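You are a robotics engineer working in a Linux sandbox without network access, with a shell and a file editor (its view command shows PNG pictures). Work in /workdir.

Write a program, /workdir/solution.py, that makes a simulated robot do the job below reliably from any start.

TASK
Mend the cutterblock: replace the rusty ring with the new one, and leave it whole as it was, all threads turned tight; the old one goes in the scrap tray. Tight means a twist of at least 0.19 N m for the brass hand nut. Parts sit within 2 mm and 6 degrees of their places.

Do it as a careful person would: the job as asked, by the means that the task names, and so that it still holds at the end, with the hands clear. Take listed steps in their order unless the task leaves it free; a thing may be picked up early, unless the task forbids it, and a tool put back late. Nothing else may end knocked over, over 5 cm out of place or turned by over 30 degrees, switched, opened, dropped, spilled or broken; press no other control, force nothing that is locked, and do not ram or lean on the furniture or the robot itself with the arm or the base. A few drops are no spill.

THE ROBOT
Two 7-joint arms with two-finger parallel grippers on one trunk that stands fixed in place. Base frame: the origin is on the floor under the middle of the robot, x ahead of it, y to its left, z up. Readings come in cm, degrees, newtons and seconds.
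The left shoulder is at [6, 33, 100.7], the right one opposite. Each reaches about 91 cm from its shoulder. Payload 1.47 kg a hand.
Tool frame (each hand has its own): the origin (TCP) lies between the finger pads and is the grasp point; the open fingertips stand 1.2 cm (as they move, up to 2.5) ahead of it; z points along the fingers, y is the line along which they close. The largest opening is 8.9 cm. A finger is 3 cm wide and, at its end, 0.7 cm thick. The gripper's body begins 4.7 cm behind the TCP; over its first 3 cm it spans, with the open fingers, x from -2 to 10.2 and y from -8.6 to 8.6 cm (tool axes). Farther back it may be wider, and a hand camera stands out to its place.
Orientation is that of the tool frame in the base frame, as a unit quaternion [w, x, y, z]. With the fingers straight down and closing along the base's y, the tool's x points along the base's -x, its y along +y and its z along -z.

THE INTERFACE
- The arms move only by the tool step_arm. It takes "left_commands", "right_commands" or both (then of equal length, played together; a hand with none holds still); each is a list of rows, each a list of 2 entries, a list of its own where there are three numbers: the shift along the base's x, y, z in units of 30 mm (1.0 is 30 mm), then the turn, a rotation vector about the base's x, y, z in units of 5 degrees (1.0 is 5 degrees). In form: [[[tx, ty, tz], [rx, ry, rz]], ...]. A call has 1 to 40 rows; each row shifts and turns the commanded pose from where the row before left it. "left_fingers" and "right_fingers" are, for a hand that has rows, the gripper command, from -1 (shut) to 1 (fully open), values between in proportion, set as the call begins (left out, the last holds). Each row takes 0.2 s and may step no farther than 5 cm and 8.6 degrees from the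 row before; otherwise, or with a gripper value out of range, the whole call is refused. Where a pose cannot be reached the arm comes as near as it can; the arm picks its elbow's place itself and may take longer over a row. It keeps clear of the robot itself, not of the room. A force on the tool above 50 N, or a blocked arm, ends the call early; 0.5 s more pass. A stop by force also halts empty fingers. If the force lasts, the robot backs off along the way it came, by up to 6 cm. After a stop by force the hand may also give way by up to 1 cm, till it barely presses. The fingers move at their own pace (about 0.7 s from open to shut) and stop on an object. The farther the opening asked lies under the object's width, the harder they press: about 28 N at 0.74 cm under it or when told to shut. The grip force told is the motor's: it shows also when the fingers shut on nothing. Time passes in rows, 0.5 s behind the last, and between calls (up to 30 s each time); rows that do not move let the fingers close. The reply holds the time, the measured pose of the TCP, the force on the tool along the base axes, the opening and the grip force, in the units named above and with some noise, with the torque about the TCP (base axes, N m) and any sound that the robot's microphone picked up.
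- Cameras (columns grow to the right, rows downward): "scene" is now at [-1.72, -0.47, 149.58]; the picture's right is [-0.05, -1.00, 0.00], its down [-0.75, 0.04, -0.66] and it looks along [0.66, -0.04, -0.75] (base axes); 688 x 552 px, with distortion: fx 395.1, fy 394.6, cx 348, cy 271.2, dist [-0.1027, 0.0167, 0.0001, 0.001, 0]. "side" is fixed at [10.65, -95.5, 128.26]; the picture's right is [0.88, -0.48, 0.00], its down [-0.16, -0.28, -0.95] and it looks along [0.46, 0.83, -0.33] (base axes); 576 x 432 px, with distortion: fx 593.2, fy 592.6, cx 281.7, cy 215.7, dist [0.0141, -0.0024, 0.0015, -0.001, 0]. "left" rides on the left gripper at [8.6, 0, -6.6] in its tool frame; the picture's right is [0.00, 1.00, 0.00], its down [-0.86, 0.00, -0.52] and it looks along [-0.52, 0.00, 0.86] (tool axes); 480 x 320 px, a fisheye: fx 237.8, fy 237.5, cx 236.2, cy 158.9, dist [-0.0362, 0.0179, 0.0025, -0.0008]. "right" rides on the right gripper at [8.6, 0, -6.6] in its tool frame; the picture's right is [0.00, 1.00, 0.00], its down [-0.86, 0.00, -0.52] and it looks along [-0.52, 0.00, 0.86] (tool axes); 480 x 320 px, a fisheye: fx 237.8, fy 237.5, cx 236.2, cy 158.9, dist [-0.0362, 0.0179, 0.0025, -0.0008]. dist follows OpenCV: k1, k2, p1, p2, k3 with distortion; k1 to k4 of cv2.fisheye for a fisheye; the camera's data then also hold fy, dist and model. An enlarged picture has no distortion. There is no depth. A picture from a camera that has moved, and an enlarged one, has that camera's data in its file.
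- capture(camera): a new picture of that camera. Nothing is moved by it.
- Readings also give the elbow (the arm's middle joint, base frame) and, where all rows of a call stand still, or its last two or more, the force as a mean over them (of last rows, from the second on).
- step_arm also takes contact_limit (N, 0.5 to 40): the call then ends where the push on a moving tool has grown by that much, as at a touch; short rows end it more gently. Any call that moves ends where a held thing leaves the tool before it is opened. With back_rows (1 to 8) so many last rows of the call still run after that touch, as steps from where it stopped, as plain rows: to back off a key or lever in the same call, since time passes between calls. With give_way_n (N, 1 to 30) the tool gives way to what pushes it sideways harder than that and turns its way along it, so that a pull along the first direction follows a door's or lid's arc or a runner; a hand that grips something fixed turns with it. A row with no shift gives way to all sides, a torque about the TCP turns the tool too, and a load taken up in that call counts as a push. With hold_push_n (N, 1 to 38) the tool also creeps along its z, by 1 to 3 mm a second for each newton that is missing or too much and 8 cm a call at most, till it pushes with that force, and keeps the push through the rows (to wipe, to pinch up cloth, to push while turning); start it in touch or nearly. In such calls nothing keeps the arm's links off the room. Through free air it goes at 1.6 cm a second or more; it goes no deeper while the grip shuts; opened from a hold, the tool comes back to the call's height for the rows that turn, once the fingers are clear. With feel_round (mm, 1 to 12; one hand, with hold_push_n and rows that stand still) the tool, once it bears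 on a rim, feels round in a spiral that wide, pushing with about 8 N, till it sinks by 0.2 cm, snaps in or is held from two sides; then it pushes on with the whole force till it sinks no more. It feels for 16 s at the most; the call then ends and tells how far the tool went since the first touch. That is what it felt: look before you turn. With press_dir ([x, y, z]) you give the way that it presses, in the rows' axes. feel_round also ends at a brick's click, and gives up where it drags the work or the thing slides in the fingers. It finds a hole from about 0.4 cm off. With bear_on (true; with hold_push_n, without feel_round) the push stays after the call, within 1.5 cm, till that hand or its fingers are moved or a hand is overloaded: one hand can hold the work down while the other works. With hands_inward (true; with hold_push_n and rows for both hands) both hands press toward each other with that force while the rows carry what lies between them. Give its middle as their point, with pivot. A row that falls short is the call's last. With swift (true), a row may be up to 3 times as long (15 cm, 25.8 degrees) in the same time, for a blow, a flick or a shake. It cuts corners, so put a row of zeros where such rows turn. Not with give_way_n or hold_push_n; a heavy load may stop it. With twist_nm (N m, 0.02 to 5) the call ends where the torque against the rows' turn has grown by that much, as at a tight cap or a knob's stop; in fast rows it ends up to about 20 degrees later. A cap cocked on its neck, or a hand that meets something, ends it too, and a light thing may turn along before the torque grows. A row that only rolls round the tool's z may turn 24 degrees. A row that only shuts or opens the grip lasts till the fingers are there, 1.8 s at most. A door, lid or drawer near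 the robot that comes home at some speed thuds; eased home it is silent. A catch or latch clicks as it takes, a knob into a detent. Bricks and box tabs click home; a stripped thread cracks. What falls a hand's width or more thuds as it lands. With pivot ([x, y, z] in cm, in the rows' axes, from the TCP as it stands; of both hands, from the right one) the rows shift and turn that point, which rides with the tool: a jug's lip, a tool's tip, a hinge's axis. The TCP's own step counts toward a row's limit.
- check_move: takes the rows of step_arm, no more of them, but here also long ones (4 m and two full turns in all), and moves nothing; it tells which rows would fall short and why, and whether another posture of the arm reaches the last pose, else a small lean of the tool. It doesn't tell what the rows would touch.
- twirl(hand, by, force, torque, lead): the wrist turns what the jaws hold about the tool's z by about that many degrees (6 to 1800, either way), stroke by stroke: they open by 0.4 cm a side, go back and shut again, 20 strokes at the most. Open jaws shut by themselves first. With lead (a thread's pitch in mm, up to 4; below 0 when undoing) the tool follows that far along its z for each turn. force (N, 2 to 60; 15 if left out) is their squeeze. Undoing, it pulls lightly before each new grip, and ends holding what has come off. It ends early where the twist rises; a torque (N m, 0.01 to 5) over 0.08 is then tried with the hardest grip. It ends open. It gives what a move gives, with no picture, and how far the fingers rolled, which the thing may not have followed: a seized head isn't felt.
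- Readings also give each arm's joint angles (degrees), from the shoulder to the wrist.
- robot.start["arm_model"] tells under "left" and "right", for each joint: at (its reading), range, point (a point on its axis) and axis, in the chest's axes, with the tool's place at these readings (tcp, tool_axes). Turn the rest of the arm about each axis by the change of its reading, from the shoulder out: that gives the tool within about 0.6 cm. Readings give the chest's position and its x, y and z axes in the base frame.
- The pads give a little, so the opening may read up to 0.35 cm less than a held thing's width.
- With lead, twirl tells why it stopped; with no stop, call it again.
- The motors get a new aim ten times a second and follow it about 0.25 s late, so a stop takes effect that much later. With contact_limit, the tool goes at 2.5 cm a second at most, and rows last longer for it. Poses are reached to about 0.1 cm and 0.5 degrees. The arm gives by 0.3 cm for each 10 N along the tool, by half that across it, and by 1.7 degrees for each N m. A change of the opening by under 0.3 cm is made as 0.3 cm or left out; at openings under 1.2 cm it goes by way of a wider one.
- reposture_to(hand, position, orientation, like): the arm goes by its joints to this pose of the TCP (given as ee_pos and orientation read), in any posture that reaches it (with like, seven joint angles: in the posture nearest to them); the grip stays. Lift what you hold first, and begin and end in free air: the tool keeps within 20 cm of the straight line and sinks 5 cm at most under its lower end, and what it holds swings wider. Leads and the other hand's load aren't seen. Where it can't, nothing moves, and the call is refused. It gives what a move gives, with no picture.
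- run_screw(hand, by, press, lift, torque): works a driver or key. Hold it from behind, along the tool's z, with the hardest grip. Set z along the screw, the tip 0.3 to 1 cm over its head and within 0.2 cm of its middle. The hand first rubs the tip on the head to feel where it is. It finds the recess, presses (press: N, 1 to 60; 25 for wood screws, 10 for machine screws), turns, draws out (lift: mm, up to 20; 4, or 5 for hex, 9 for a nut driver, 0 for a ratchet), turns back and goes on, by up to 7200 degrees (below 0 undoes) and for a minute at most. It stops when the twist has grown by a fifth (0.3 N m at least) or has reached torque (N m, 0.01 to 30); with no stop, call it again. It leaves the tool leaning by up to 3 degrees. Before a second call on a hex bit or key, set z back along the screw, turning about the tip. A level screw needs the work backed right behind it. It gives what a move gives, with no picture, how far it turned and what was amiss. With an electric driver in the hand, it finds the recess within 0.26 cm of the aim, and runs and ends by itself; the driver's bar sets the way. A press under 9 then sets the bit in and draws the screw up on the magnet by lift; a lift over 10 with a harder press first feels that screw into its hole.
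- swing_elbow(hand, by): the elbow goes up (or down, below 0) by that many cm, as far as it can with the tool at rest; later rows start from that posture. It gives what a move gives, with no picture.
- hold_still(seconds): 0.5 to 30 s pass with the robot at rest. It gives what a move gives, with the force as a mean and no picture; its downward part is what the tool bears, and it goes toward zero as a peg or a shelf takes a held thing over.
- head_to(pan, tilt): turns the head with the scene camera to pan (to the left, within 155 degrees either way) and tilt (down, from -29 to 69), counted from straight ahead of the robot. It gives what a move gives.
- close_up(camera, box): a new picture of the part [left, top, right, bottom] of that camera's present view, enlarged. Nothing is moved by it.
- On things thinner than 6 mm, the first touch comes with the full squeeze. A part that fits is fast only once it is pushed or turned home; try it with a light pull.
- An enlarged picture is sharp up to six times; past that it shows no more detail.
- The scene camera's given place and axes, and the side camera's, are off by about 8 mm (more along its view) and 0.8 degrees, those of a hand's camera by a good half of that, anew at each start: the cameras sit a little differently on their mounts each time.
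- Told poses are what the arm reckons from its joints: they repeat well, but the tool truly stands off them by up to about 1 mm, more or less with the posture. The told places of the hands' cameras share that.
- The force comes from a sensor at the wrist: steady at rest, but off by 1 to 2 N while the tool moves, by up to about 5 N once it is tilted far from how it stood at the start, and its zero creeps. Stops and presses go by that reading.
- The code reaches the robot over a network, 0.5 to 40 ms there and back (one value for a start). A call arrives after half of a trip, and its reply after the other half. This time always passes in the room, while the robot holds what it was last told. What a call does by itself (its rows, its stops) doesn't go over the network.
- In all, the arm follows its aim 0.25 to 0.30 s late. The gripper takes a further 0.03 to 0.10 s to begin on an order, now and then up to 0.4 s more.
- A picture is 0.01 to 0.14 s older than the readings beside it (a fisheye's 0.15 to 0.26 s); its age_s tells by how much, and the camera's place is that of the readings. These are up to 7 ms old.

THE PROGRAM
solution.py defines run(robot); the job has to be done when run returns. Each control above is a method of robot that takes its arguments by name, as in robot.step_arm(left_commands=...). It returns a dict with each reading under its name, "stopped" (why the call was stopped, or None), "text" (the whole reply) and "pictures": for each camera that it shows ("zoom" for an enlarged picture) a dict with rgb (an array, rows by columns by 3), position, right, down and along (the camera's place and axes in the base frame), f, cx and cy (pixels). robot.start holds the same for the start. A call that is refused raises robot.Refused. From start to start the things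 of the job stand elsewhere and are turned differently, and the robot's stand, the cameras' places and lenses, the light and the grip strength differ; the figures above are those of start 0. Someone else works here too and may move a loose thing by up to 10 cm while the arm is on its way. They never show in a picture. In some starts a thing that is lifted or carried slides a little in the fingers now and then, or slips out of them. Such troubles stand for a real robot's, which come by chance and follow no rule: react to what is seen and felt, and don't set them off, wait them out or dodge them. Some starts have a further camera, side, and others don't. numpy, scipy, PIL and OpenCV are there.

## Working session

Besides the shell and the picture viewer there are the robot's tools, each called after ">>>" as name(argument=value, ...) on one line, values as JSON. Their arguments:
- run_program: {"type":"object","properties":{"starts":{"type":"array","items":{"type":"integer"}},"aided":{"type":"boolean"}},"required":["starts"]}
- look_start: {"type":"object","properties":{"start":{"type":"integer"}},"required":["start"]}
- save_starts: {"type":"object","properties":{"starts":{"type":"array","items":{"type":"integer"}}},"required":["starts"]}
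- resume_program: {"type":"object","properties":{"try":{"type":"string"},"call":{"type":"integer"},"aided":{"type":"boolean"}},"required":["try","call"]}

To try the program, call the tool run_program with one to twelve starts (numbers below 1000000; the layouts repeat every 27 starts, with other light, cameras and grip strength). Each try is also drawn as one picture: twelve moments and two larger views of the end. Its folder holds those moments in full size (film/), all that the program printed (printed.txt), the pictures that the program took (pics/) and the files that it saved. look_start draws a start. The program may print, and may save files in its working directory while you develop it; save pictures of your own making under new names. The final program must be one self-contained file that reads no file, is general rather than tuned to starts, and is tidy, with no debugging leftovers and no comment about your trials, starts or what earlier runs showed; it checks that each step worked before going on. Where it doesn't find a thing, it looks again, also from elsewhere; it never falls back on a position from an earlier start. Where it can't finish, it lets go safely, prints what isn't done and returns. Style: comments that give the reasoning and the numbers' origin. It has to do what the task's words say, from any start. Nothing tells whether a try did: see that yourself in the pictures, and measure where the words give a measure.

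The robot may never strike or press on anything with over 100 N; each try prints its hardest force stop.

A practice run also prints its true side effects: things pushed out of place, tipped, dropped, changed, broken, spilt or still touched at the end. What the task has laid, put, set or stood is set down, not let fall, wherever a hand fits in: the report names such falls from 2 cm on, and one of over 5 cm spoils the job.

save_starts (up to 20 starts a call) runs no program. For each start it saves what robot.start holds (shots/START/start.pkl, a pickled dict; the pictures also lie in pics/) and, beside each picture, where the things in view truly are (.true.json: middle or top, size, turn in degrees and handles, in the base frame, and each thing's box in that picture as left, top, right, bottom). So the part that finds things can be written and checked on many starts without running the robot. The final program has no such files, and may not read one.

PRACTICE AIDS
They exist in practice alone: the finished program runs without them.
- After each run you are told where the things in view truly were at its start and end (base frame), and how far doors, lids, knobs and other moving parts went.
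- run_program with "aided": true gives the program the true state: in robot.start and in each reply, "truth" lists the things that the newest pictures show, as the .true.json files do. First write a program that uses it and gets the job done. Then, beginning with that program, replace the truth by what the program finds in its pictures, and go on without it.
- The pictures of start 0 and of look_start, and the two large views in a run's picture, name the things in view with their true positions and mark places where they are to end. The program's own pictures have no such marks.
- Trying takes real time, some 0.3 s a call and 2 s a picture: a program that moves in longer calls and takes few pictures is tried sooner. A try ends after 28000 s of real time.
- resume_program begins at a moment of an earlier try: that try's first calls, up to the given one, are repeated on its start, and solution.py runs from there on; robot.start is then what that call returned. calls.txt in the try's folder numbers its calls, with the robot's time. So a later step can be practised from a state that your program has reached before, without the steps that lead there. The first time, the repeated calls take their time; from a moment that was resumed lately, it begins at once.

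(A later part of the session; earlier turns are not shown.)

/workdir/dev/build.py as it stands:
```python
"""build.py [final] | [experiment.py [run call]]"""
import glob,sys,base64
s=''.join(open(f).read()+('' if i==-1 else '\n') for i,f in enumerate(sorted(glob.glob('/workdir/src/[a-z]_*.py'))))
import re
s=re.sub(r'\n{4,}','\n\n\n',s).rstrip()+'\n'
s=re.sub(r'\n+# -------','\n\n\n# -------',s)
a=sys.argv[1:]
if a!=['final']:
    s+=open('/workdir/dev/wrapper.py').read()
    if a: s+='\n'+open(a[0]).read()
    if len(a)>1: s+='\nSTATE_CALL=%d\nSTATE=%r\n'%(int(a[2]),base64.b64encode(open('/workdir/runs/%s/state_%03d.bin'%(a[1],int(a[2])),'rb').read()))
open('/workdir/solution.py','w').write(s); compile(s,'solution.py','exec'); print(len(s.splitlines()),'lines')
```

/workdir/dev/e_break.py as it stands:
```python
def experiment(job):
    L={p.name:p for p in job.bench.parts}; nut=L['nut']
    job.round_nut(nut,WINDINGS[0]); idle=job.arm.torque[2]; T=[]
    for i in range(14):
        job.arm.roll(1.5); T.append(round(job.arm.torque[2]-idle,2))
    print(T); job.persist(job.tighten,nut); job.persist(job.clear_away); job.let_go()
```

```bash
cd /workdir && cat src/g_plans.py src/h_looking.py
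```

```text
# ---------------------------------------------------------------- planning

MOST_LEAN = 56.0        # beyond this the hand's body comes down on the bench
FINGER_ROOM = 1.3       # the jaws open this much wider than the part
UNDER_TIPS = 0.25       # the fingertips end this far above a part's underside
SHIFTS = (0, 0.6, 0.95, 1.25)   # of a part across the 3 cm wide pads: enough for leans of 0, 15, 30 and 55 degrees


def grip_lean(grip):
    """The angle from the fingers to a held part's axis: 0 is square from the top face,
    180 square from the underside, and above 0 the camera is on the top face's side."""
    return float(np.degrees(np.arctan2(grip.axis[0], -grip.axis[2])))


def grip_on(shape, lean=0, shift=0.0, depth=None):
    """A part's pose in the tool frame, its middle that deep between the fingertips.

    Leaning fingers have a low corner; with the part shifted toward it, that corner stays off the bench.
    """
    depth = depth or min(shape.half, shape.below - UNDER_TIPS, 1.55 - shift)
    return Pose([-np.sign(wrap(lean, 180)) * shift, 0, tips_ahead(2 * shape.radius) - depth], turn(SIDE, -lean) @ DOWN)


class Planner:
    """Chooses grasps, places and ways at which the hand keeps clear of all that is known."""

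    def __init__(self, arm, bench):
        self.arm, self.bench = arm, bench

    @staticmethod
    def outline_of_hand(part, grip=None, opened=True):
        """The hand's points round a part; with a grip, also those of the part that it holds."""
        width = 2 * part.shape.radius
        points = hand_points(width + FINGER_ROOM * opened, tips_ahead(width))
        if grip is None:
            return points
        face = np.vstack([heading(np.arange(0, 360, 20.0)) * part.shape.radius * k for k in (0.4, 1)])
        return np.vstack([points, grip.apply(np.vstack([face - UP * part.shape.below, face + UP * part.shape.above]))])

    def clearance(self, tool, hand, margin, without=None):
        points = np.vstack([tool.apply(hand), self.arm.underside(tool)])
        return float((points[:, 2] - self.bench.height_under(points, margin, without)).min())

    def clear_above(self, tool, hand, least=0.0):
        """The pose raised till the hand can move sideways there: 1 cm over all within 1.5 cm."""
        return tool.raised(max(least, 1.0 - self.clearance(tool, hand, 1.5)))

    def way(self, end, hand):
        """Corners of the lowest clear way to a pose, like a string drawn taut over all things; None if out of reach."""
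        start = self.arm.pose
        poses = [self.clear_above(pose, hand) for pose in [start] + self.arm.between(start, end, 0.6)]
        corners = poses[:1]
        while len(poses) > 1:
            slopes = np.array([(pose.p[2] - poses[0].p[2]) / n for n, pose in enumerate(poses[1:], 1)])
            poses = poses[1 + np.flatnonzero(slopes > slopes.max() - 0.003)[-1]:]
            corners.append(poses[0])
        return corners + [end] if all(self.arm.reaches(corner, 0) for corner in corners) else None

    def can_get_to(self, tool, hover, hand):
        corners = self.arm.reaches(hover) and self.way(hover, hand)
        if not corners:
            return False
        poses = [self.arm.pose]
        for corner in corners + [tool]:
            poses += self.arm.between(poses[-1], corner, 8.0, 20)
        return self.arm.could_play(poses[1:])

    def effort(self, tool):
        """A cost for an awkward pose, or None beyond the arm. It leans best away from its shoulder."""
        lean = 180 - tool.tilt
        if lean > MOST_LEAN or not self.arm.reaches(tool):
            return None
        winding = self.arm.stance(tool)[6]
        if not WINDINGS[0] <= winding <= WINDINGS[1]:
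            return None
        inward = (1 - unit(flat(tool.axis)) @ heading(self.arm.azimuth(tool.p))) / 2
        return abs(winding - self.arm.winding) / 40 + 0.3 * lean * inward ** 2

    def grips(self, part, lean):
        """Where a part may sit in the hand at that lean, each with a cost."""
        if 45 < part.pose.tilt < 135:
            return [(0, grip_on(part.shape, lean, depth=1.0))]
        return [(5 * shift, grip_on(part.shape, lean, shift)) for shift in (SHIFTS if wrap(lean, 180) else SHIFTS[:1])]

    def grasps(self, part, lean):
        """The tool poses that take a part at that lean, best first; those with little room come last."""
        # Start from the level diameter: a part on its edge can be taken only across that.
        level_line = np.cross(part.pose.axis, UP)
        first = bearing_of(level_line @ part.pose.R) - 90 if np.linalg.norm(level_line) > 0.1 else 0
        options = []
        for cost, grip in self.grips(part, lean):
            for spin in first + np.arange(0, 360, 10):
                tool = part.pose.spun(spin) @ grip.inverse()
                effort = self.effort(tool)
                if effort is not None:
                    options.append((cost + effort + part.shape.awkward(spin), tool))
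        tools = [tool for _, tool in sorted(options, key=lambda option: option[0])]
        hand = self.outline_of_hand(part)
        return (tool for margin in (0.8, 0.25) for tool in tools if self.clearance(tool, hand, margin, part) > 0.13)

    def grasp(self, part, wanted, either_face):
        """The tool pose to take a part in, as near to the wanted lean as can be, and the pose over it."""
        # The camera looks at the grasp point under 45 degrees and has to see one of the faces.
        leans = [lean for lean in range(-175, 185, 5) if abs(np.cos(np.radians(lean - 45))) > 0.4]
        hand = self.outline_of_hand(part)
        for lean in sorted(leans, key=lambda lean: abs(wrap(lean - wanted - 1, 180 if either_face else 360))):
            for tool in islice(self.grasps(part, lean), 8):
                hover = self.clear_above(tool, hand, 3.5)
                if self.can_get_to(tool, hover, hand):
                    return tool, hover
        raise Trouble("no way to take hold of the " + part.name)

    def placings(self, part, grip, spot, rests, least=0.05):
        """Tool poses that set a held part down on the spot, with its axis at one of the given tilts.

        The hand keeps least cm over whatever is under it.
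        """
        hand = self.outline_of_hand(part)
        options = []
        for rest, winding in lattice(rests, np.arange(0, 360, 15)):
            upright = self.arm.posed(spot, winding) @ grip
            axis = unit(flat(upright.axis)) * np.sin(np.radians(rest)) + UP * np.cos(np.radians(rest))
            pose = Pose(spot + UP * part.height_when_resting(axis), upright.aligned(axis).R)
            tool = pose @ grip.inverse()
            effort = self.effort(tool)
            if effort is not None:
                # A part on its edge should face sideways: the arm can lean to both sides of it.
                options.append((rest + effort + 20 * abs(axis @ heading(self.arm.azimuth(spot))), tool))
        tools = [tool for _, tool in sorted(options, key=lambda option: option[0])]
        return (tool for tool in tools if self.clearance(tool, hand, 0.5) > least)

    def spots(self, room_wanted):
        """Free places on the bench, best first: roomy, near the stand and in easy reach."""
        room = self.bench.room()
        reach = apart(CELLS, self.arm.shoulder)
        # The hand reaches straight down to 71 cm; a thing that is shifted a little should stay within that.
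        merit = (np.minimum(room, room_wanted) - 0.12 * apart(CELLS, self.bench.stand.p)
                 - 0.5 * np.maximum(reach - 62, 0))
        good = (room > 6) & (reach > 48) & (reach < 69)
        return at_height(CELLS[good][best_apart(CELLS[good], merit[good], 6, 6)], self.bench.z)

# ---------------------------------------------------------------- moving about and looking

GOOD_FIT = 0.55         # the right pose of a part scores 0.7 to 1, a wrong one up to about 0.5
SURE_FIT = 0.7          # what is asked in a search: the leaflet's drawings score up to 0.65
STEEL, RUSTY = [GREY, GLARE], [RUST, RED]
UPRIGHT = np.eye(3)[None]
# Axes about 20 degrees apart, for a part that leans on something or stands on its edge.
ASKEW = np.array([turn(heading(a), tilt) for tilt in (18, 36, 54, 72, 90)
                  for a in np.linspace(0, 360 if tilt < 90 else 180, int(8 + tilt / 9), endpoint=False)])


class Worker:
    """The left arm with its camera: moves clear of things, and finds them."""

    def __init__(self, robot):
        self.robot = robot
        self.arm = Arm(robot, "left")
        self.eye = Eye(robot, self.arm)
        self.bench = Bench()
        self.plan = Planner(self.arm, self.bench)
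        self.held = None        # the part in the jaws,
        self.grip = None        # and its pose in the tool frame

    def hand(self):
        if self.held:
            return self.plan.outline_of_hand(self.held, self.grip, opened=False)
        return hand_points(self.arm.width, tips_ahead(self.arm.width))

    def jaws_hold(self, part):
        """The pads give, and flutes and gullets make a part narrower, by up to 0.3 cm."""
        return -0.4 < self.arm.width - 2 * part.shape.radius < 0.25

    def check_hold(self):
        if self.held and not self.jaws_hold(self.held):
            part, self.held = self.held, None
            part.last_seen = self.arm.pose.p
            raise Trouble("the " + part.name + " slipped out of the fingers")

    def go(self, *corners, **options):
        try:
            self.arm.go(*corners, **options)
        finally:
            self.check_hold()

    def feel(self, end, **options):
        touched = self.arm.feel(end, **options)
        self.check_hold()
        return touched

    def travel(self, end, opening=None):
        hand = self.hand()
        if opening is not None:
            hand = np.vstack([hand, hand_points(opening, tips_ahead(opening))])
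        corners = self.plan.way(end, hand)
        if corners is None:
            raise Trouble("there is no clear way for the hand")
        self.go(*corners, opening=opening)

    def look(self):
        return self.eye.wide(self.bench, self.hand())

    def overlook(self, point, winding):
        """A pose from which the camera has the point in the middle of its picture, or as nearly as it reaches.

        A load is kept lower, in case it slips.
        """
        height = self.bench.z + (19 if self.held else 27)
        # The camera is 8.6 cm behind the TCP and 6.6 above; its free view centres 15 degrees from the vertical.
        ahead = 0.27 * (height + 6.6 - point[2]) - 8.6
        offset = flat(point - ahead * heading(self.arm.azimuth(point) + winding) - self.arm.shoulder)
        offset *= np.clip(np.linalg.norm(offset), 45, 64) / np.linalg.norm(offset)
        return self.arm.posed(at_height(self.arm.shoulder + offset, height), winding)

    def sideways(self):
        """The two windings, the nearer first, at which the picture's long side covers near and far."""
        return (90, 270) if self.arm.winding < 180 else (270, 90)

    def sweep(self, places):
        """Wide views: first of the given places, to which the caller may add, then of the whole bench."""
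        everywhere = [self.bench.stand.p + (x, y, 0) for x, y in
                      ((-5, 0), (-8, -18), (8, -18), (-8, -38), (5, 0), (-8, 18), (8, 18), (-5, 36))]
        windings = self.sideways()
        for n in range(len(everywhere) + 3):
            if places or everywhere:
                view_from = self.overlook((places or everywhere).pop(0), windings[n % 2])
                self.travel(self.plan.clear_above(view_from, self.hand()), None if self.held else FULLY_OPEN)
                yield self.look()

    def on_spindle(self, point):
        return apart(point, self.bench.stand.p) < 1.5

    def seat(self, part):
        """The height of a part's origin when it sits on the base."""
        base = self.bench.base
        return base.pose.p[2] + base.shape.half + part.shape.below

    def blockers(self, part, point):
        if self.on_spindle(point):
            return self.bench.spindle()
        return self.bench.column() + [other.solid for other in self.bench.lying(part)]

    def accept(self, part, view, pose, quality):
        """Takes a fitted pose as the part's, if it is good, has the part's colour and is no other part's."""
        twin = any(other.shape is part.shape and np.linalg.norm(other.pose.p - pose.p) < 1
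                   for other in self.bench.lying(part))
        if quality < GOOD_FIT or twin or not part.has_its_colour(view, pose):
            return False
        # One picture tells distance only by size. Most parts rest squarely on
        # something known, and that tells it better, if the edges agree.
        axis = min((UP, -UP, unit(flat(pose.axis) + 1e-6)), key=lambda a: angle_between(a, pose.axis))
        in_tray = self.bench.tray is not None and self.bench.outside_tray(pose.p) < 0
        height = (self.seat(part) if self.on_spindle(pose.p)
                  else self.bench.z + TRAY_FLOOR * in_tray + part.height_when_resting(axis))
        sight = pose.p - view.camera.p
        if abs(height - pose.p[2]) < 0.017 * np.linalg.norm(sight) and angle_between(axis, pose.axis) < 8:
            resting = Pose(pose.p + sight * (height - pose.p[2]) / sight[2], pose.aligned(axis).R)
            blockers = self.blockers(part, pose.p)
            if axis[2]:
                resting = refine(view, part.shape, resting, ON_A_PLANE, blockers, (0.07, 0.05))
            if score(view, part.shape, resting, blockers) > quality - 0.08:
                pose = resting
        if part.shape is BEARING and pose.axis[2] < 0:      # its faces are alike
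            pose = pose.flipped()
        part.pose, part.last_seen = pose, pose.p
        return True

    def inspect(self, part):
        """A close look at a part from where the hand is; True if it is about where it was."""
        view = self.eye.close(part.pose.p, part.shape.radius + 1.2)
        places, step = around(view, part.pose.p, 1.1, (-0.5, 0, 0.5))
        found = fit(view, part.shape, places, step, part.pose.R[None], ANYHOW, self.blockers(part, part.pose.p),
                    either_face=not self.on_spindle(part.pose.p))
        return self.accept(part, view, *found)

    def examine(self, part, place):
        """An enlarged look at a patch on the bench; True if it is the part, lying any way up."""
        view = self.eye.close(place, 5)
        blockers = self.blockers(part, place)
        places, step = around(view, place, 2.4, (-0.5, 0.8))
        found = fit(view, part.shape, places, step, UPRIGHT, ANYHOW, blockers, either_face=True)
        if found[1] < 0.8:
            places, step = around(view, place, 2.1, (1.0,))
            found = max(found, fit(view, part.shape, places, step, ASKEW, ANYHOW, blockers, either_face=True),
                        key=lambda f: f[1])
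        pose, quality = found
        over_bench = pose.p[2] - part.height_when_resting(pose.axis) - self.bench.z
        return quality > SURE_FIT and -1 < over_bench < 3.5 and self.accept(part, view, pose, quality)

    def over_stack(self):
        return self.arm.posed(self.bench.stand.p + UP * (NUT_TOP + 4), np.clip(self.arm.winding, *WINDINGS))

    def find_on_spindle(self, part):
        """Looks for a part at all heights on the spindle: it may have fallen back onto it."""
        self.travel(self.plan.clear_above(self.over_stack(), self.hand()), FULLY_OPEN)
        heights = np.arange(self.seat(part), self.bench.z + SPINDLE_TOP + 1.5, 0.25)
        view = self.eye.close([at_height(self.bench.stand.p, z) for z in heights[[0, -1]]], part.shape.radius + 0.5)
        places = flat(self.bench.stand.p) + lattice(span(0.3, 0.15), span(0.3, 0.15), heights)
        axes = np.vstack([UPRIGHT, ASKEW[:10]])
        pose, quality = fit(view, part.shape, places, 0.2, axes, ANYHOW, self.bench.spindle(), either_face=True)
        return pose.p[2] > heights[0] - 0.5 and self.accept(part, view, pose, quality)

    def move_stand(self, shift):
        """Notes that the stand is elsewhere, with all that sits on it."""
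        for part in self.bench.lying() + [self.bench.base]:
            if self.on_spindle(part.pose.p):
                part.pose = part.pose.shifted(shift)
                part.last_seen = part.pose.p
        self.bench.stand = self.bench.stand.shifted(shift)

    def find_stand(self, top):
        """Looks for the stack by its top part, as far off as someone may have moved it; True if seen."""
        for winding in self.sideways():
            self.travel(self.plan.clear_above(self.overlook(top.pose.p, winding), self.hand()))
            view = self.eye.close(top.pose.p, 13)
            pose, quality = fit(view, top.shape, *around(view, top.pose.p, 11), UPRIGHT, ON_A_PLANE)
            if quality > GOOD_FIT and top.has_its_colour(view, pose):
                self.move_stand(flat(pose.p - top.pose.p))
                return True
        return False

    def look_from_the_sides(self, part, place):
        """Two low looks at right angles: from above, a part on its edge shows no face to know it by."""
        for winding in (135, 225):
            view_from = self.plan.clear_above(self.arm.posed(at_height(place, self.bench.z + 9), winding), self.hand())
            if self.plan.can_get_to(view_from, view_from, self.hand()):
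                self.travel(view_from)
                if self.examine(part, place):
                    return True
        return False

    def find(self, part):
        """Looks for a part that is not where it was: there first, then all over the bench."""
        part.pose = None
        # The hand goes on for up to 10 cm before a loss is felt.
        if apart(part.last_seen, self.bench.stand.p) < 10 and self.find_on_spindle(part):
            return
        tried = []
        for view in self.sweep([at_height(part.last_seen, self.bench.z)]):
            patches = sorted(self.bench.likely_parts(view), key=lambda place: apart(place, part.last_seen))
            odd = [place for place in patches
                   if all(apart(place, other.pose.p) > 1.5 for other in self.bench.lying())]
            # Someone may even have put it where another part was thought to be.
            if any(self.examine(part, place) for place in (odd or patches)[:3]):
                return
            for place in odd[:2]:
                if all(apart(place, other) > 4 for other in tried):
                    tried.append(place)
                    if self.look_from_the_sides(part, place):
                        return
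        if not self.find_on_spindle(part):
            raise Stuck("the " + part.name + " is nowhere to be seen on the bench")

    def sight_tray(self, view):
        """Fits the tray in a wide view; gives the places that want a better look, or None on success."""
        patches = list(self.bench.likely_trays(view)[:1])
        for place in patches:
            pose, quality = fit_box(view, TRAY, place, 2.4, self.bench.column())
            corners = pose.apply(lattice([-1, 1], [-1, 1], [1]) * np.r_[TRAY_HALF - 1, TRAY_TOP])
            if quality > 0.8 and view.shows(corners).sum() >= 3:
                self.bench.tray = pose
                return None
        return patches

    def find_tray(self, places):
        for view in self.sweep(places):
            glimpsed = self.sight_tray(view)
            if glimpsed is None:
                return
            places += glimpsed
        raise Stuck("the scrap tray is nowhere to be seen")

    def rest_pose(self):
        """A pose up and back to the left, clear of the bench and of the head's view."""
        return self.arm.posed(self.arm.shoulder + (42, 4, 5), 180)

    def get_ready(self):
        right = Arm(self.robot, "right")
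        aside = right.shoulder + (22, -9, 7) - right.pose.p     # there it hides nothing and is out of the way
        count = int(np.linalg.norm(aside) / 4.5) + 1
        right.play([right.pose.shifted(aside * (n + 1) / count) for n in range(count)])
        # A posture with the elbow straight over the arm and every joint far from its ends.
        ready = self.rest_pose()
        self.arm.read(self.robot.reposture_to(
            hand="left", position=list(ready.p), like=[-5, 5, 0, 90, 0, 85, 0],
            orientation=list(np.roll(Rotation.from_matrix(ready.R).as_quat(), 1))))

    def survey(self):
        """Finds the stand, the tray and the new ring; gives the nut and the new ring."""
        for pan in (5, 30, -20):
            self.travel(self.rest_pose())
            self.robot.head_to(pan=pan, tilt=47)
            scene = View(self.robot.capture(camera="scene")["pictures"]["scene"])
            scene.learn_bench(lattice(np.arange(55, 85), np.arange(-30, 30), [self.bench.z]))
            for place in self.bench.likely_stands(scene)[:2]:
                nut = self.measure_stand(scene, place)
                if nut:
                    return nut, self.take_stock(scene)
        raise Stuck("the cutterblock is nowhere to be seen")

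    def measure_stand(self, scene, place):
        """Looks at the nut from four sides and touches it: that gives its place and the camera's on the hand."""
        bench, arm = self.bench, self.arm
        nut = Part("nut", NUT, [BRASS, GLARE], level(place + UP * (NUT_TOP - NUT.half)))
        bench.stand, bench.base = level(place), nut
        bench.note(scene)
        sightings = []
        for winding in (50, 60, 180, 300):
            first = not sightings
            self.go(self.overlook(nut.pose.p, winding) if first else arm.posed(nut.pose.p + UP * 4.6, winding),
                    opening=FULLY_OPEN)
            if first:
                wide = self.look()
            # The head camera's errors come to 4 cm at this distance, the hand camera's to 1.
            view = self.eye.close(nut.pose.p, 7 if first else 3.6)
            places, step = around(view, nut.pose.p, *((5.4, range(-3, 4)) if first else (2.0, (-0.7, 0, 0.7))))
            nut.pose, quality = fit(view, NUT, places, step, UPRIGHT, LEVEL)
            if quality < GOOD_FIT or not nut.has_its_colour(view, nut.pose):
                return None
            sightings.append((view, nut.pose))
        top = calibrate(sightings)[1].p + UP * NUT.half
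        above = arm.posed(top + UP * (tips_ahead(0) + 1.3), arm.winding)
        self.go(above, opening=0)
        touched = arm.feel(above.raised(-3), step=0.15)
        top[2] = arm.pose.p[2] - tips_ahead(0)
        self.go(above)
        for view, _ in sightings:
            view.correct(None)
        mount, nut.pose = calibrate(sightings, top[2] - NUT.half)
        if not touched or min(score(view, NUT, nut.pose) for view, _ in sightings) < GOOD_FIT:
            return None
        self.eye.mount, bench.z = mount, top[2] - NUT_TOP
        wide.correct(mount)
        bench.stand = level(at_height(nut.pose.p, bench.z))
        bench.stand = level(bench.stand.p, fit_box(wide, PLATE, bench.stand.p, 0, bench.column())[0].yaw)
        # Now that the stand's place is known, the head's picture can be laid over the map more truly.
        scene.camera = scene.camera.shifted(bench.stand.p - place)
        bench.bare[:] = False
        bench.note(scene)
        bench.note(wide)
        return nut

    def take_stock(self, scene):
        """Finds the tray and the new ring, before anything is taken apart."""
        bench = self.bench
        self.find_tray(list(bench.likely_trays(scene)[:1]))
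        new = Part("new ring", RING, STEEL)
        patches = list(bench.likely_parts(scene)) or [bench.stand.p - 10 * OUT]
        new.last_seen = min(patches, key=lambda place: apart(place, (bench.stand.p + bench.tray.p) / 2))
        self.find(new)
        bench.parts.append(new)
        return new
```

```bash
cd /workdir && cat src/i_job.py
```

```text
# ---------------------------------------------------------------- the job

STROKE = WINDINGS[1] - WINDINGS[0]
TIGHT = 0.30            # N m: well over the 0.19 asked, and about what the nut had before
# A part is down in its place, or rests on the dogs, when it is less than this above its place.
SEATED, ON_THE_DOGS = 0.5 * DOG_HEIGHT, 1.5 * DOG_HEIGHT
# Tilts to set a part down at, the best first. It stands on its edge only within 16 degrees of 90;
# set down beyond that, it tips onto a face.
RIGHT_WAY_UP = (0, 30, 60, 70, 90, 180)
EITHER_WAY_UP = (0, 180, 90)
TAKE_APART, SCRAP = "take the cutterblock apart", "lay the rusty ring in the scrap tray"
BUILD_UP, TIGHTEN = "put the new ring and the other parts on", "tighten the nut"


def differ(grip, other):
    """Whether two grips differ by more than the hand can make up for in passing."""
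    return np.linalg.norm(grip.p - other.p) > 0.7 or angle_between(grip.axis, other.axis) > 8


class Job(Worker):
    """Takes the cutterblock apart down to the rusty ring and builds it up again."""

    def __init__(self, robot):
        super().__init__(robot)
        self.to_do = [TAKE_APART, SCRAP, BUILD_UP, TIGHTEN]

    def persist(self, step, *arguments):
        """Repeats a step after a trouble; each step starts from whatever state it finds."""
        for _ in range(8):
            try:
                return step(*arguments)
            except (Trouble, self.robot.Refused) as trouble:
                print("Trying again:", trouble)
                self.back_off()
        raise Stuck("the same step failed again and again")

    def back_off(self):
        """Draws the hand straight up into free air; empty jaws open first."""
        if not self.held and self.arm.width < FULLY_OPEN - 1:
            self.arm.grip(self.arm.width + FINGER_ROOM if self.arm.width > 3 else 5.5)
        try:
            self.feel(self.plan.clear_above(self.arm.pose, self.hand()), step=0.4, limit=12)
        except Trouble as trouble:
            print("While backing off,", trouble)

    def clasp(self, part):
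        """Shuts the jaws on a part that is between them."""
        self.arm.grip(0)
        if not self.jaws_hold(part):
            self.arm.grip(2 * part.shape.radius + FINGER_ROOM)
            raise Trouble("the jaws didn't close on the " + part.name)

    def take_up(self, part, pose):
        """Notes that the jaws have the part, which was at that pose; they centre it between them."""
        self.grip = self.arm.pose.inverse() @ pose
        self.grip.p[1] = 0
        self.held, part.pose = part, None

    def release(self):
        part, self.held = self.held, None
        part.pose = self.arm.pose @ self.grip
        part.last_seen = part.pose.p
        self.arm.grip(2 * part.shape.radius + FINGER_ROOM)
        self.go(self.plan.clear_above(self.arm.pose, self.hand(), 3.5))

    def reach_round(self, part, lean=0, either_face=False):
        """Brings the open jaws round a part, after a last look from just over it."""
        opening = 2 * part.shape.radius + FINGER_ROOM
        for _ in range(5):
            if part.pose is None:
                self.find(part)
            tool, hover = self.plan.grasp(part, lean, either_face)
            self.travel(hover, opening)
            if not self.inspect(part):
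                if not (self.on_spindle(part.pose.p) and self.find_stand(part)):
                    part.pose = None
                continue
            tool, hover = self.plan.grasp(part, lean, either_face)
            if apart(hover.p, self.arm.pose.p) < 1.5 and hover.angle_to(self.arm.pose) < 25:
                self.go(hover)
                if self.feel(tool, step=0.4, limit=6):
                    raise Trouble("the fingers met something at the " + part.name)
                return
        raise Trouble("the " + part.name + " doesn't stay in sight")

    def pick(self, part, lean=0, either_face=False):
        if part.pose is None:
            self.find(part)
        if part.shape is NUT and self.on_spindle(part.pose.p) and part.pose.tilt < 8:
            self.unscrew(part)
        else:
            self.reach_round(part, lean, either_face)
            self.clasp(part)
            self.take_up(part, part.pose)
        self.lift_clear()

    def lift_clear(self):
        # A ring's weight and its rubbing on the spindle come to about 5 N.
        if self.feel(self.plan.clear_above(self.arm.pose, self.hand(), 2.0), step=0.5, limit=12):
            part = self.held
            self.feel(self.arm.pose.raised(-0.3))
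            self.release()
            raise Trouble("the " + part.name + " caught on something")

    def measure_grip(self, view=None):
        """Sees how the part sits in the jaws: it may have slid or tipped between the pads."""
        shape, tool = self.held.shape, self.arm.pose
        view = view or self.eye.close((tool @ self.grip).p, shape.radius + 1)
        places = tool.apply(self.grip.p + lattice(span(1.2, 0.15), [0], span(0.9, 0.15)))
        axes = np.array([tool.R @ turn(SIDE, a) @ self.grip.R for a in span(30, 6)])
        pose, quality = fit(view, shape, places, 0.15, axes, ANYHOW)
        if quality > GOOD_FIT:
            self.grip = tool.inverse() @ pose
        return quality > GOOD_FIT

    def lower_onto(self, tool):
        """Lowers the held part till it touches, about at that tool pose, and lets go."""
        planned = self.grip
        if self.measure_grip() and differ(self.grip, planned):
            raise Trouble("the " + self.held.name + " has slid in the fingers")
        early = self.feel(tool.raised(0.7), step=0.4, limit=5)
        if early and self.arm.pose.p[2] > tool.p[2] + 1.0:
            raise Trouble("something is in the way under the " + self.held.name)
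        if not early and not self.feel(tool.raised(-1.2), limit=5):
            raise Trouble("there is nothing under the " + self.held.name)
        self.release()

    def set_down(self, rests=EITHER_WAY_UP):
        """Sets the held part down on a free place, as nearly upright as its grip allows."""
        part = self.held
        square = abs(grip_lean(self.grip)) < 15
        # With a tipped grip a fingertip may meet the bench first; the part then settles by a few mm.
        for rest, least in lattice(rests, [0.05, -0.6]):
            for spot in self.plan.spots(9 if square else 15):
                for tool in islice(self.plan.placings(part, self.grip, spot, [rest], least), 4):
                    hover = self.plan.clear_above(tool, self.hand(), 6)
                    if self.plan.can_get_to(tool, hover, self.hand()):
                        self.travel(hover)
                        self.look()
                        if self.bench.room()[cell_of(spot)] < 4.5:
                            raise Trouble("the place for the " + part.name + " is no longer free")
                        self.lower_onto(tool)
                        if rest % 180:      # it will have tipped or rolled
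                            part.pose = None
                        return
        raise Trouble("there is no place for the " + part.name)

    def park(self, part):
        """Takes a part off the spindle and lays it aside. One that fell onto the bench may stay there."""
        if not self.held:
            if part.pose is None:
                self.find(part)
            if not self.on_spindle(part.pose.p) and self.bench.outside_tray(part.pose.p) > 0:
                return
            self.pick(part, either_face=True)
        self.set_down()

    def fetch(self, part, lean=0, either_face=False):
        """Gets a part into the hand at that lean, by setting it down and taking it anew as often as needed.

        One that lies far off is brought nearer. One that lies upside down is taken with the
        hand leaning one way and set down with it leaning the other: that turns it by up to 110 degrees.
        """
        for _ in range(5):
            if not self.held:
                self.pick(part, lean, either_face)
            if abs(wrap(grip_lean(self.grip) - lean, 180 if either_face else 360)) < 8:
                return
            self.measure_grip()
            self.set_down(EITHER_WAY_UP if either_face else RIGHT_WAY_UP)
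        raise Trouble("the " + part.name + " can't be held as needed")

    def round_nut(self, nut, winding):
        """Rolls the open jaws to the start of a stroke, sees how high the nut is by now and grips it."""
        if apart(self.arm.pose.p, nut.pose.p) > 0.5 or self.arm.pose.p[2] > nut.pose.p[2] + 2.3:
            self.reach_round(nut)
        self.arm.grip(2 * NUT.radius + FINGER_ROOM)
        self.arm.roll(winding - self.arm.winding)
        if not self.inspect(nut):
            raise Trouble("the nut isn't between the jaws")
        self.go(self.arm.posed(nut.pose.p + UP * (tips_ahead(2 * NUT.radius) - NUT.half), winding))
        self.clasp(nut)

    def thread_holds(self):
        """A light pull: a nut on its thread stops the hand, a free one comes along."""
        start = self.arm.pose
        return self.arm.feel(start.raised(0.7), limit=6) and self.arm.pose.p[2] < start.p[2] + 0.4

    def unscrew(self, nut):
        for _ in range(14):
            self.round_nut(nut, WINDINGS[0])
            grip = self.arm.pose.inverse() @ nut.pose
            self.arm.roll(STROKE, rise=STROKE / 360 * PITCH)
            nut.pose = self.arm.pose @ grip
            # Off its thread the nut would only balance on the tip, so it is tried before each new grip.
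            if nut.pose.p[2] > self.nut_height + THREAD - 0.3 and not self.thread_holds():
                self.take_up(nut, self.arm.pose @ grip)
                return
        raise Stuck("the nut doesn't come off")

    def is_rusty(self, ring):
        """Looks at the ring that is now uppermost; this also gives its turn."""
        self.travel(self.plan.clear_above(self.over_stack(), self.hand()), FULLY_OPEN)
        view = self.eye.close(ring.pose.p, RING.radius + 1)
        self.measure_base(view)
        return ring.shares(view, ring.pose)[RUSTY].sum() > 0.4

    def uncover(self, part, name, shape, colours):
        """The part is about to come off: the one beneath it becomes the base."""
        height = part.pose.p[2] - part.shape.below - shape.half
        self.bench.base = Part(name, shape, colours, level(at_height(self.bench.stand.p, height)))
        self.bench.parts.append(part)
        return self.bench.base

    def dismantle(self, nut):
        """Lays the parts aside down to the rusty ring; gives them, from the top, and that ring."""
        self.nut_height = nut.pose.p[2]
        bearing = self.uncover(nut, "bearing", BEARING, RUSTY)
        bearing.pose = bearing.pose.raised(-0.1)      # the nut's foot is that much longer than it looks
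        self.persist(self.park, nut)
        # The leaflet's order: nut, bearing, collar, then six rings.
        collar = self.uncover(bearing, "collar", COLLAR, STEEL)
        self.persist(self.park, bearing)
        ring = self.uncover(collar, "ring", RING, STEEL + RUSTY)
        self.persist(self.park, collar)
        removed = [nut, bearing, collar]
        for count in range(6):
            rusty = self.persist(self.is_rusty, ring)
            if count == 0:      # the collar's slot lay along this ring's dogs
                collar.pose = collar.pose.spun(ring.pose.yaw)
            beneath = self.uncover(ring, "ring", RING, STEEL + RUSTY)
            if rusty:
                ring.name, ring.colours = "rusty ring", RUSTY
                return removed, ring
            ring.colours = STEEL
            self.persist(self.park, ring)
            removed.append(ring)
            ring = beneath
        raise Stuck("no ring is rusty")

    def in_tray(self, ring):
        return self.bench.outside_tray(ring.pose.p) < -RING.radius and ring.pose.p[2] < self.bench.z + 1.7

    def tray_placings(self, ring, grip):
        return self.plan.placings(ring, grip, self.bench.tray.p + UP * TRAY_FLOOR, [0, 180])

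    def scrap(self, ring):
        if not self.held:
            self.find_tray([self.bench.tray.p])
            if ring.pose is None or not (self.on_spindle(ring.pose.p) or self.examine(ring, ring.pose.p)):
                self.find(ring)
            if self.in_tray(ring):
                return
        # A far tray is reached only by a leaning hand, and the ring has to be taken with that lean.
        if not self.held or not any(self.tray_placings(ring, self.grip)):
            lean = next((lean for lean in range(0, 56, 5) if any(
                self.arm.reaches(tool.raised(6), 1.5)
                for tool in self.tray_placings(ring, grip_on(RING, lean, SHIFTS[min(3, (lean + 14) // 15)])))), None)
            if lean is None:
                raise Stuck("the scrap tray is out of reach")
            self.fetch(ring, lean, either_face=True)
        for tool in islice(self.tray_placings(ring, self.grip), 8):
            hover = self.plan.clear_above(tool, self.hand(), 4.5)
            if self.plan.can_get_to(tool, hover, self.hand()):
                break
        else:
            self.set_down()
            raise Trouble("the rusty ring can't be laid in the tray with this grip")
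        self.travel(hover)
        view = self.look()
        tray = refine(view, TRAY, self.bench.tray, ON_A_PLANE, (), (0.4, 0.2))
        if evidence(view, TRAY, tray.p[None], tray.R[None], 0.05)[0] <= 0 or apart(tray.p, self.bench.tray.p) > 1.2:
            self.find_tray([tray.p])
            raise Trouble("the scrap tray wasn't where it had been")
        self.lower_onto(tool)
        if not self.inspect(ring):
            ring.pose = None
        if ring.pose is None or not self.in_tray(ring):
            raise Trouble("the rusty ring doesn't lie in the tray")

    def measure_base(self, view):
        """Sees the uppermost part on the spindle, past whatever the hand holds."""
        base, blockers = self.bench.base, self.bench.spindle()
        if self.held:
            held = self.held.shape
            blockers.append((self.arm.pose @ self.grip, held.radius + 0.05, -held.below, held.above))
        pose, quality = fit(view, base.shape, *around(view, base.pose.p, 0.7), base.pose.R[None], ON_A_PLANE, blockers)
        if quality < GOOD_FIT:
            self.find_stand(base)
            raise Trouble("the " + base.name + " wasn't seen on the spindle")
        self.move_stand(flat(pose.p - self.bench.stand.p))
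        base.pose = pose

    def over_seat(self, part):
        """The tool pose that holds the part level over the spindle, turned to the dogs beneath."""
        place = self.bench.stand.p + UP * (SPINDLE_TOP + part.shape.below + 1.1)
        if part.shape in (RING, COLLAR):
            yaws = self.bench.base.pose.yaw - (SLOT_ANGLE if part.shape is RING else 0) + np.array([0, 180])
            tools = [level(place, yaw) @ self.grip.inverse() for yaw in yaws]
            return min(tools, key=lambda tool: abs(self.arm.stance(tool)[6] - 180))
        winding = WINDINGS[1] if part.shape is NUT else np.clip(self.arm.winding, *WINDINGS)
        return Pose(place, (self.arm.posed(place, winding) @ self.grip).aligned(UP).R) @ self.grip.inverse()

    def line_up(self, part):
        """Holds the part over the spindle and corrects by pictures that show both."""
        self.travel(self.over_seat(part))
        for _ in range(4):
            view = self.eye.close([(self.arm.pose @ self.grip).p, self.bench.base.pose.p], RING.radius + 0.3)
            seen = self.measure_grip(view)
            if not seen or differ(self.grip, grip_on(part.shape)):
                self.set_down(RIGHT_WAY_UP)
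                raise Trouble("the " + part.name + " has slid in the fingers")
            self.measure_base(view)
            before, tool = self.arm.pose, self.over_seat(part)
            self.go(tool)
            if np.linalg.norm(tool.p - before.p) < 0.3 and tool.angle_to(before) < 4:
                return tool
        raise Trouble("the " + part.name + " can't be lined up with the spindle")

    def is_seated(self, part):
        return (part.pose is not None and self.on_spindle(part.pose.p) and part.pose.tilt < 4
                and abs(part.pose.p[2] - self.seat(part)) < SEATED)

    def gap_to_seat(self):
        return (self.arm.pose @ self.grip).p[2] - self.seat(self.held)

    def slide_down(self, tool):
        """Lowers the held part along the spindle from that pose, till it bears on the base or its dogs.

        The bore has only 0.3 mm of play below the spindle's shoulder, and a hard
        touch there would tip the part in the jaws. So the shoulder is passed
        slowly, and where the part rests on it, the hand feels round for the fit.
        """
        seat = self.seat(self.held)
        shoulder = self.bench.z + SPINDLE_SHOULDER + self.held.shape.below
        over_part = (tool.p - (tool @ self.grip).p)[2]
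        for height, step, limit in ((shoulder + 0.25, 0.3, 5), (shoulder - 0.4, 0.08, 4), (seat - 0.3, 0.2, 7)):
            if self.gap_to_seat() < max(height - seat, ON_THE_DOGS):
                continue
            touched = self.feel(Pose(at_height(tool.p, height + over_part), tool.R), step=step, limit=limit)
            if touched and self.gap_to_seat() > ON_THE_DOGS:
                self.arm.play([self.arm.pose] * 2, hold_push_n=3, feel_round=3)
                self.check_hold()
                tool = self.arm.pose

    def turn_held(self, degrees, **options):
        """Turns the held part about its axis, slowly enough for a slot to catch; False if it was stopped."""
        part = self.arm.pose @ self.grip
        angles = np.linspace(0, degrees, int(abs(degrees) / 1.5) + 2)[1:]
        free = self.arm.play([part.spun(angle) @ self.grip.inverse() for angle in angles], **options)
        self.check_hold()
        return free

    def find_dogs(self):
        """Turns the held part, lightly pressed, till its slot has dropped over the dogs and they stop it."""
        far, near = WINDINGS if self.arm.winding > 180 else WINDINGS[::-1]
        for winding in (self.arm.winding + 7 * np.sign(near - far), far, near):
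            degrees = winding - self.arm.winding
            if not self.turn_held(degrees, hold_push_n=5, twist_nm=0.15) and self.gap_to_seat() < SEATED:
                # The whole stack has turned along as far as its dogs' play allows: that is undone.
                self.turn_held(-np.sign(degrees) * DOG_PLAY * (self.seat(self.held) - self.bench.z - PLATE_TOP))
                return

    def put_on(self, part):
        if not self.held and part.pose is None:
            self.find(part)
        if not self.is_seated(part):
            self.fetch(part)
            self.slide_down(self.line_up(part))
            if part.shape.period and SEATED < self.gap_to_seat() < ON_THE_DOGS:
                self.find_dogs()
            if self.gap_to_seat() > SEATED:
                raise Trouble("the " + part.name + " stops short of its seat")
            self.release()
            if not self.inspect(part):
                part.pose = None
            if not self.is_seated(part):
                raise Trouble("the " + part.name + " doesn't sit on its seat")
        self.bench.parts.remove(part)
        self.bench.base = part

    def start_thread(self, nut):
        self.fetch(nut)
        tool = self.line_up(nut)
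        if not self.feel(tool.raised(-2.0), limit=5):
            raise Trouble("the nut doesn't meet the spindle")
        self.arm.roll(WINDINGS[0] - self.arm.winding, hold_push_n=4)
        self.check_hold()
        pose = self.arm.pose @ self.grip
        if not self.thread_holds():
            raise Trouble("the nut didn't take the thread")
        self.held, nut.pose = None, level(pose.p)

    def tighten(self, nut):
        for _ in range(14):
            self.round_nut(nut, WINDINGS[1])
            grip, idle = self.arm.pose.inverse() @ nut.pose, self.arm.torque[2]
            # Fast rows overrun a stop by 20 degrees, so the last 0.7 mm are turned slowly.
            fast = np.clip((nut.pose.p[2] - self.nut_height - 0.07) / PITCH * 360, 0, STROKE)
            free = all(self.arm.roll(-degrees, rate, -degrees / 360 * PITCH, twist_nm=0.1)
                       for degrees, rate in ((fast, 24), (STROKE - fast, 8)) if degrees > 1)
            while not free and abs(self.arm.torque[2] - idle) < TIGHT and self.arm.winding > WINDINGS[0] - 10:
                self.arm.roll(-3)
            nut.pose = self.arm.pose @ grip
            if abs(self.arm.torque[2] - idle) >= TIGHT:
                self.take_up(nut, nut.pose)
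                self.release()
                if not self.inspect(nut) or abs(nut.pose.p[2] - self.nut_height) > SEATED:
                    raise Stuck("the nut is tight before it is down in its place")
                return
        raise Stuck("the nut doesn't get tight")

    def do(self):
        self.persist(self.get_ready)
        nut, new = self.persist(self.survey)
        removed, rusty = self.dismantle(nut)
        self.to_do.remove(TAKE_APART)
        self.persist(self.scrap, rusty)
        self.to_do.remove(SCRAP)
        for part in [new] + removed[:0:-1]:
            self.persist(self.put_on, part)
        self.persist(self.start_thread, nut)
        self.to_do.remove(BUILD_UP)
        self.persist(self.tighten, nut)
        self.to_do.remove(TIGHTEN)
        self.to_do.append(SCRAP)        # someone may have been at the tray since
        self.persist(self.scrap, rusty)
        self.to_do.remove(SCRAP)

    def clear_away(self):
        """Sets down whatever is still held and takes the hand clear of the bench."""
        self.back_off()
        if self.held:
            self.set_down()
        self.travel(self.rest_pose(), FULLY_OPEN)

    def let_go(self):
        """The last resort: a part that is still held is lowered where it is, till it rests on something."""
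        if self.held and self.feel(Pose(at_height(self.arm.pose.p, self.bench.z), self.arm.pose.R), step=0.3):
            self.release()


def run(robot):
    job = Job(robot)
    for stage in (job.do, partial(job.persist, job.clear_away), partial(job.persist, job.let_go)):
        try:
            stage()
        except Stuck as problem:
            print("Stopped:", problem)
    print("Not done: " + "; ".join(job.to_do) if job.to_do else "The cutterblock is mended.")
```

```bash
cd /workdir && ls runs | tail -20 && ls runs/025_start1/state_* && python3 dev/build.py dev/e_break.py 025_start1 410
```

```text
018_start25
018_start3
019_start1
019_start11
019_start12
019_start14
019_start2
019_start25
019_start4
019_start5
019_start6
019_start7
019_start8
019_start9
020_start1
021_start1
022_start1
023_start1
024_start1
025_start1
runs/025_start1/state_162.bin
runs/025_start1/state_193.bin
runs/025_start1/state_239.bin
runs/025_start1/state_275.bin
runs/025_start1/state_309.bin
runs/025_start1/state_329.bin
runs/025_start1/state_354.bin
runs/025_start1/state_405.bin
runs/025_start1/state_410.bin
1974 lines
```

>>> resume_program(try="025_start1", call=410, aided=true)

```text
start 1: the program ran to its end; ended at 690 s after 46 calls; force stops 0; side effects: none; picture: runs/026_start1/film.png
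truly, at the start (base frame, cm): ring middle [69.5, 12.0, 77.1], turned -70.0 degrees; ring middle [69.5, 12.0, 78.5], turned -50.0 degrees; ring middle [69.5, 12.0, 79.9], turned -30.0 degrees; ring middle [69.5, 12.0, 81.3], turned -10.0 degrees; ring middle [57.1, 7.3, 74.9], turned 83.0 degrees; ring middle [69.5, 12.0, 84.1], turned 30.0 degrees; top collar middle [69.5, 12.0, 85.2], turned 50.0 degrees; guide bearing middle [69.5, 12.0, 86.5], turned -90.0 degrees; brass hand nut middle [69.5, 12.0, 88.1], turned -90.0 degrees; rusty ring middle [69.5, 12.0, 82.7], turned 10.0 degrees; scrap tray top [59.3, -9.2, 74.4], turned -118.0 degrees; scrap tray middle [59.3, -9.2, 75.2], turned -118.0 degrees
truly, at the end (base frame, cm): ring middle [69.5, 12.0, 77.1], turned -69.0 degrees; ring middle [69.5, 12.0, 78.5], turned -49.0 degrees; ring middle [69.5, 12.0, 79.9], turned -28.0 degrees; ring middle [69.5, 12.0, 81.3], turned -7.0 degrees; ring middle [69.5, 12.0, 82.7], turned 12.0 degrees; ring middle [69.5, 12.0, 84.1], turned 31.0 degrees; top collar middle [69.5, 12.0, 85.2], turned 51.0 degrees; guide bearing middle [69.5, 12.0, 86.5], turned -93.0 degrees; brass hand nut middle [69.5, 12.0, 88.2], turned 9.0 degrees; rusty ring middle [59.6, -9.1, 75.3], turned -78.0 degrees; scrap tray top [59.3, -9.2, 74.4], turned -118.0 degrees; grooved post middle [58.5, -60.5, 82.3], turned -90.0 degrees; setting stand middle [69.5, 12.0, 81.2], turned -90.0 degrees
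[438 668s] [np.float64(-0.29), np.float64(-0.27), np.float64(-0.19), np.float64(-0.19), np.float64(-0.28), np.float64(-0.37), np.float64(-0.35), np.float64(-0.31), np.float64(-0.3), np.float64(-0.27), np.float64(-0.27), np.float64(-0.25), np.float64(-0.22), np.float64(-0.2)]
calls 456 robot 690 s real 89 s cpu 4 s
```

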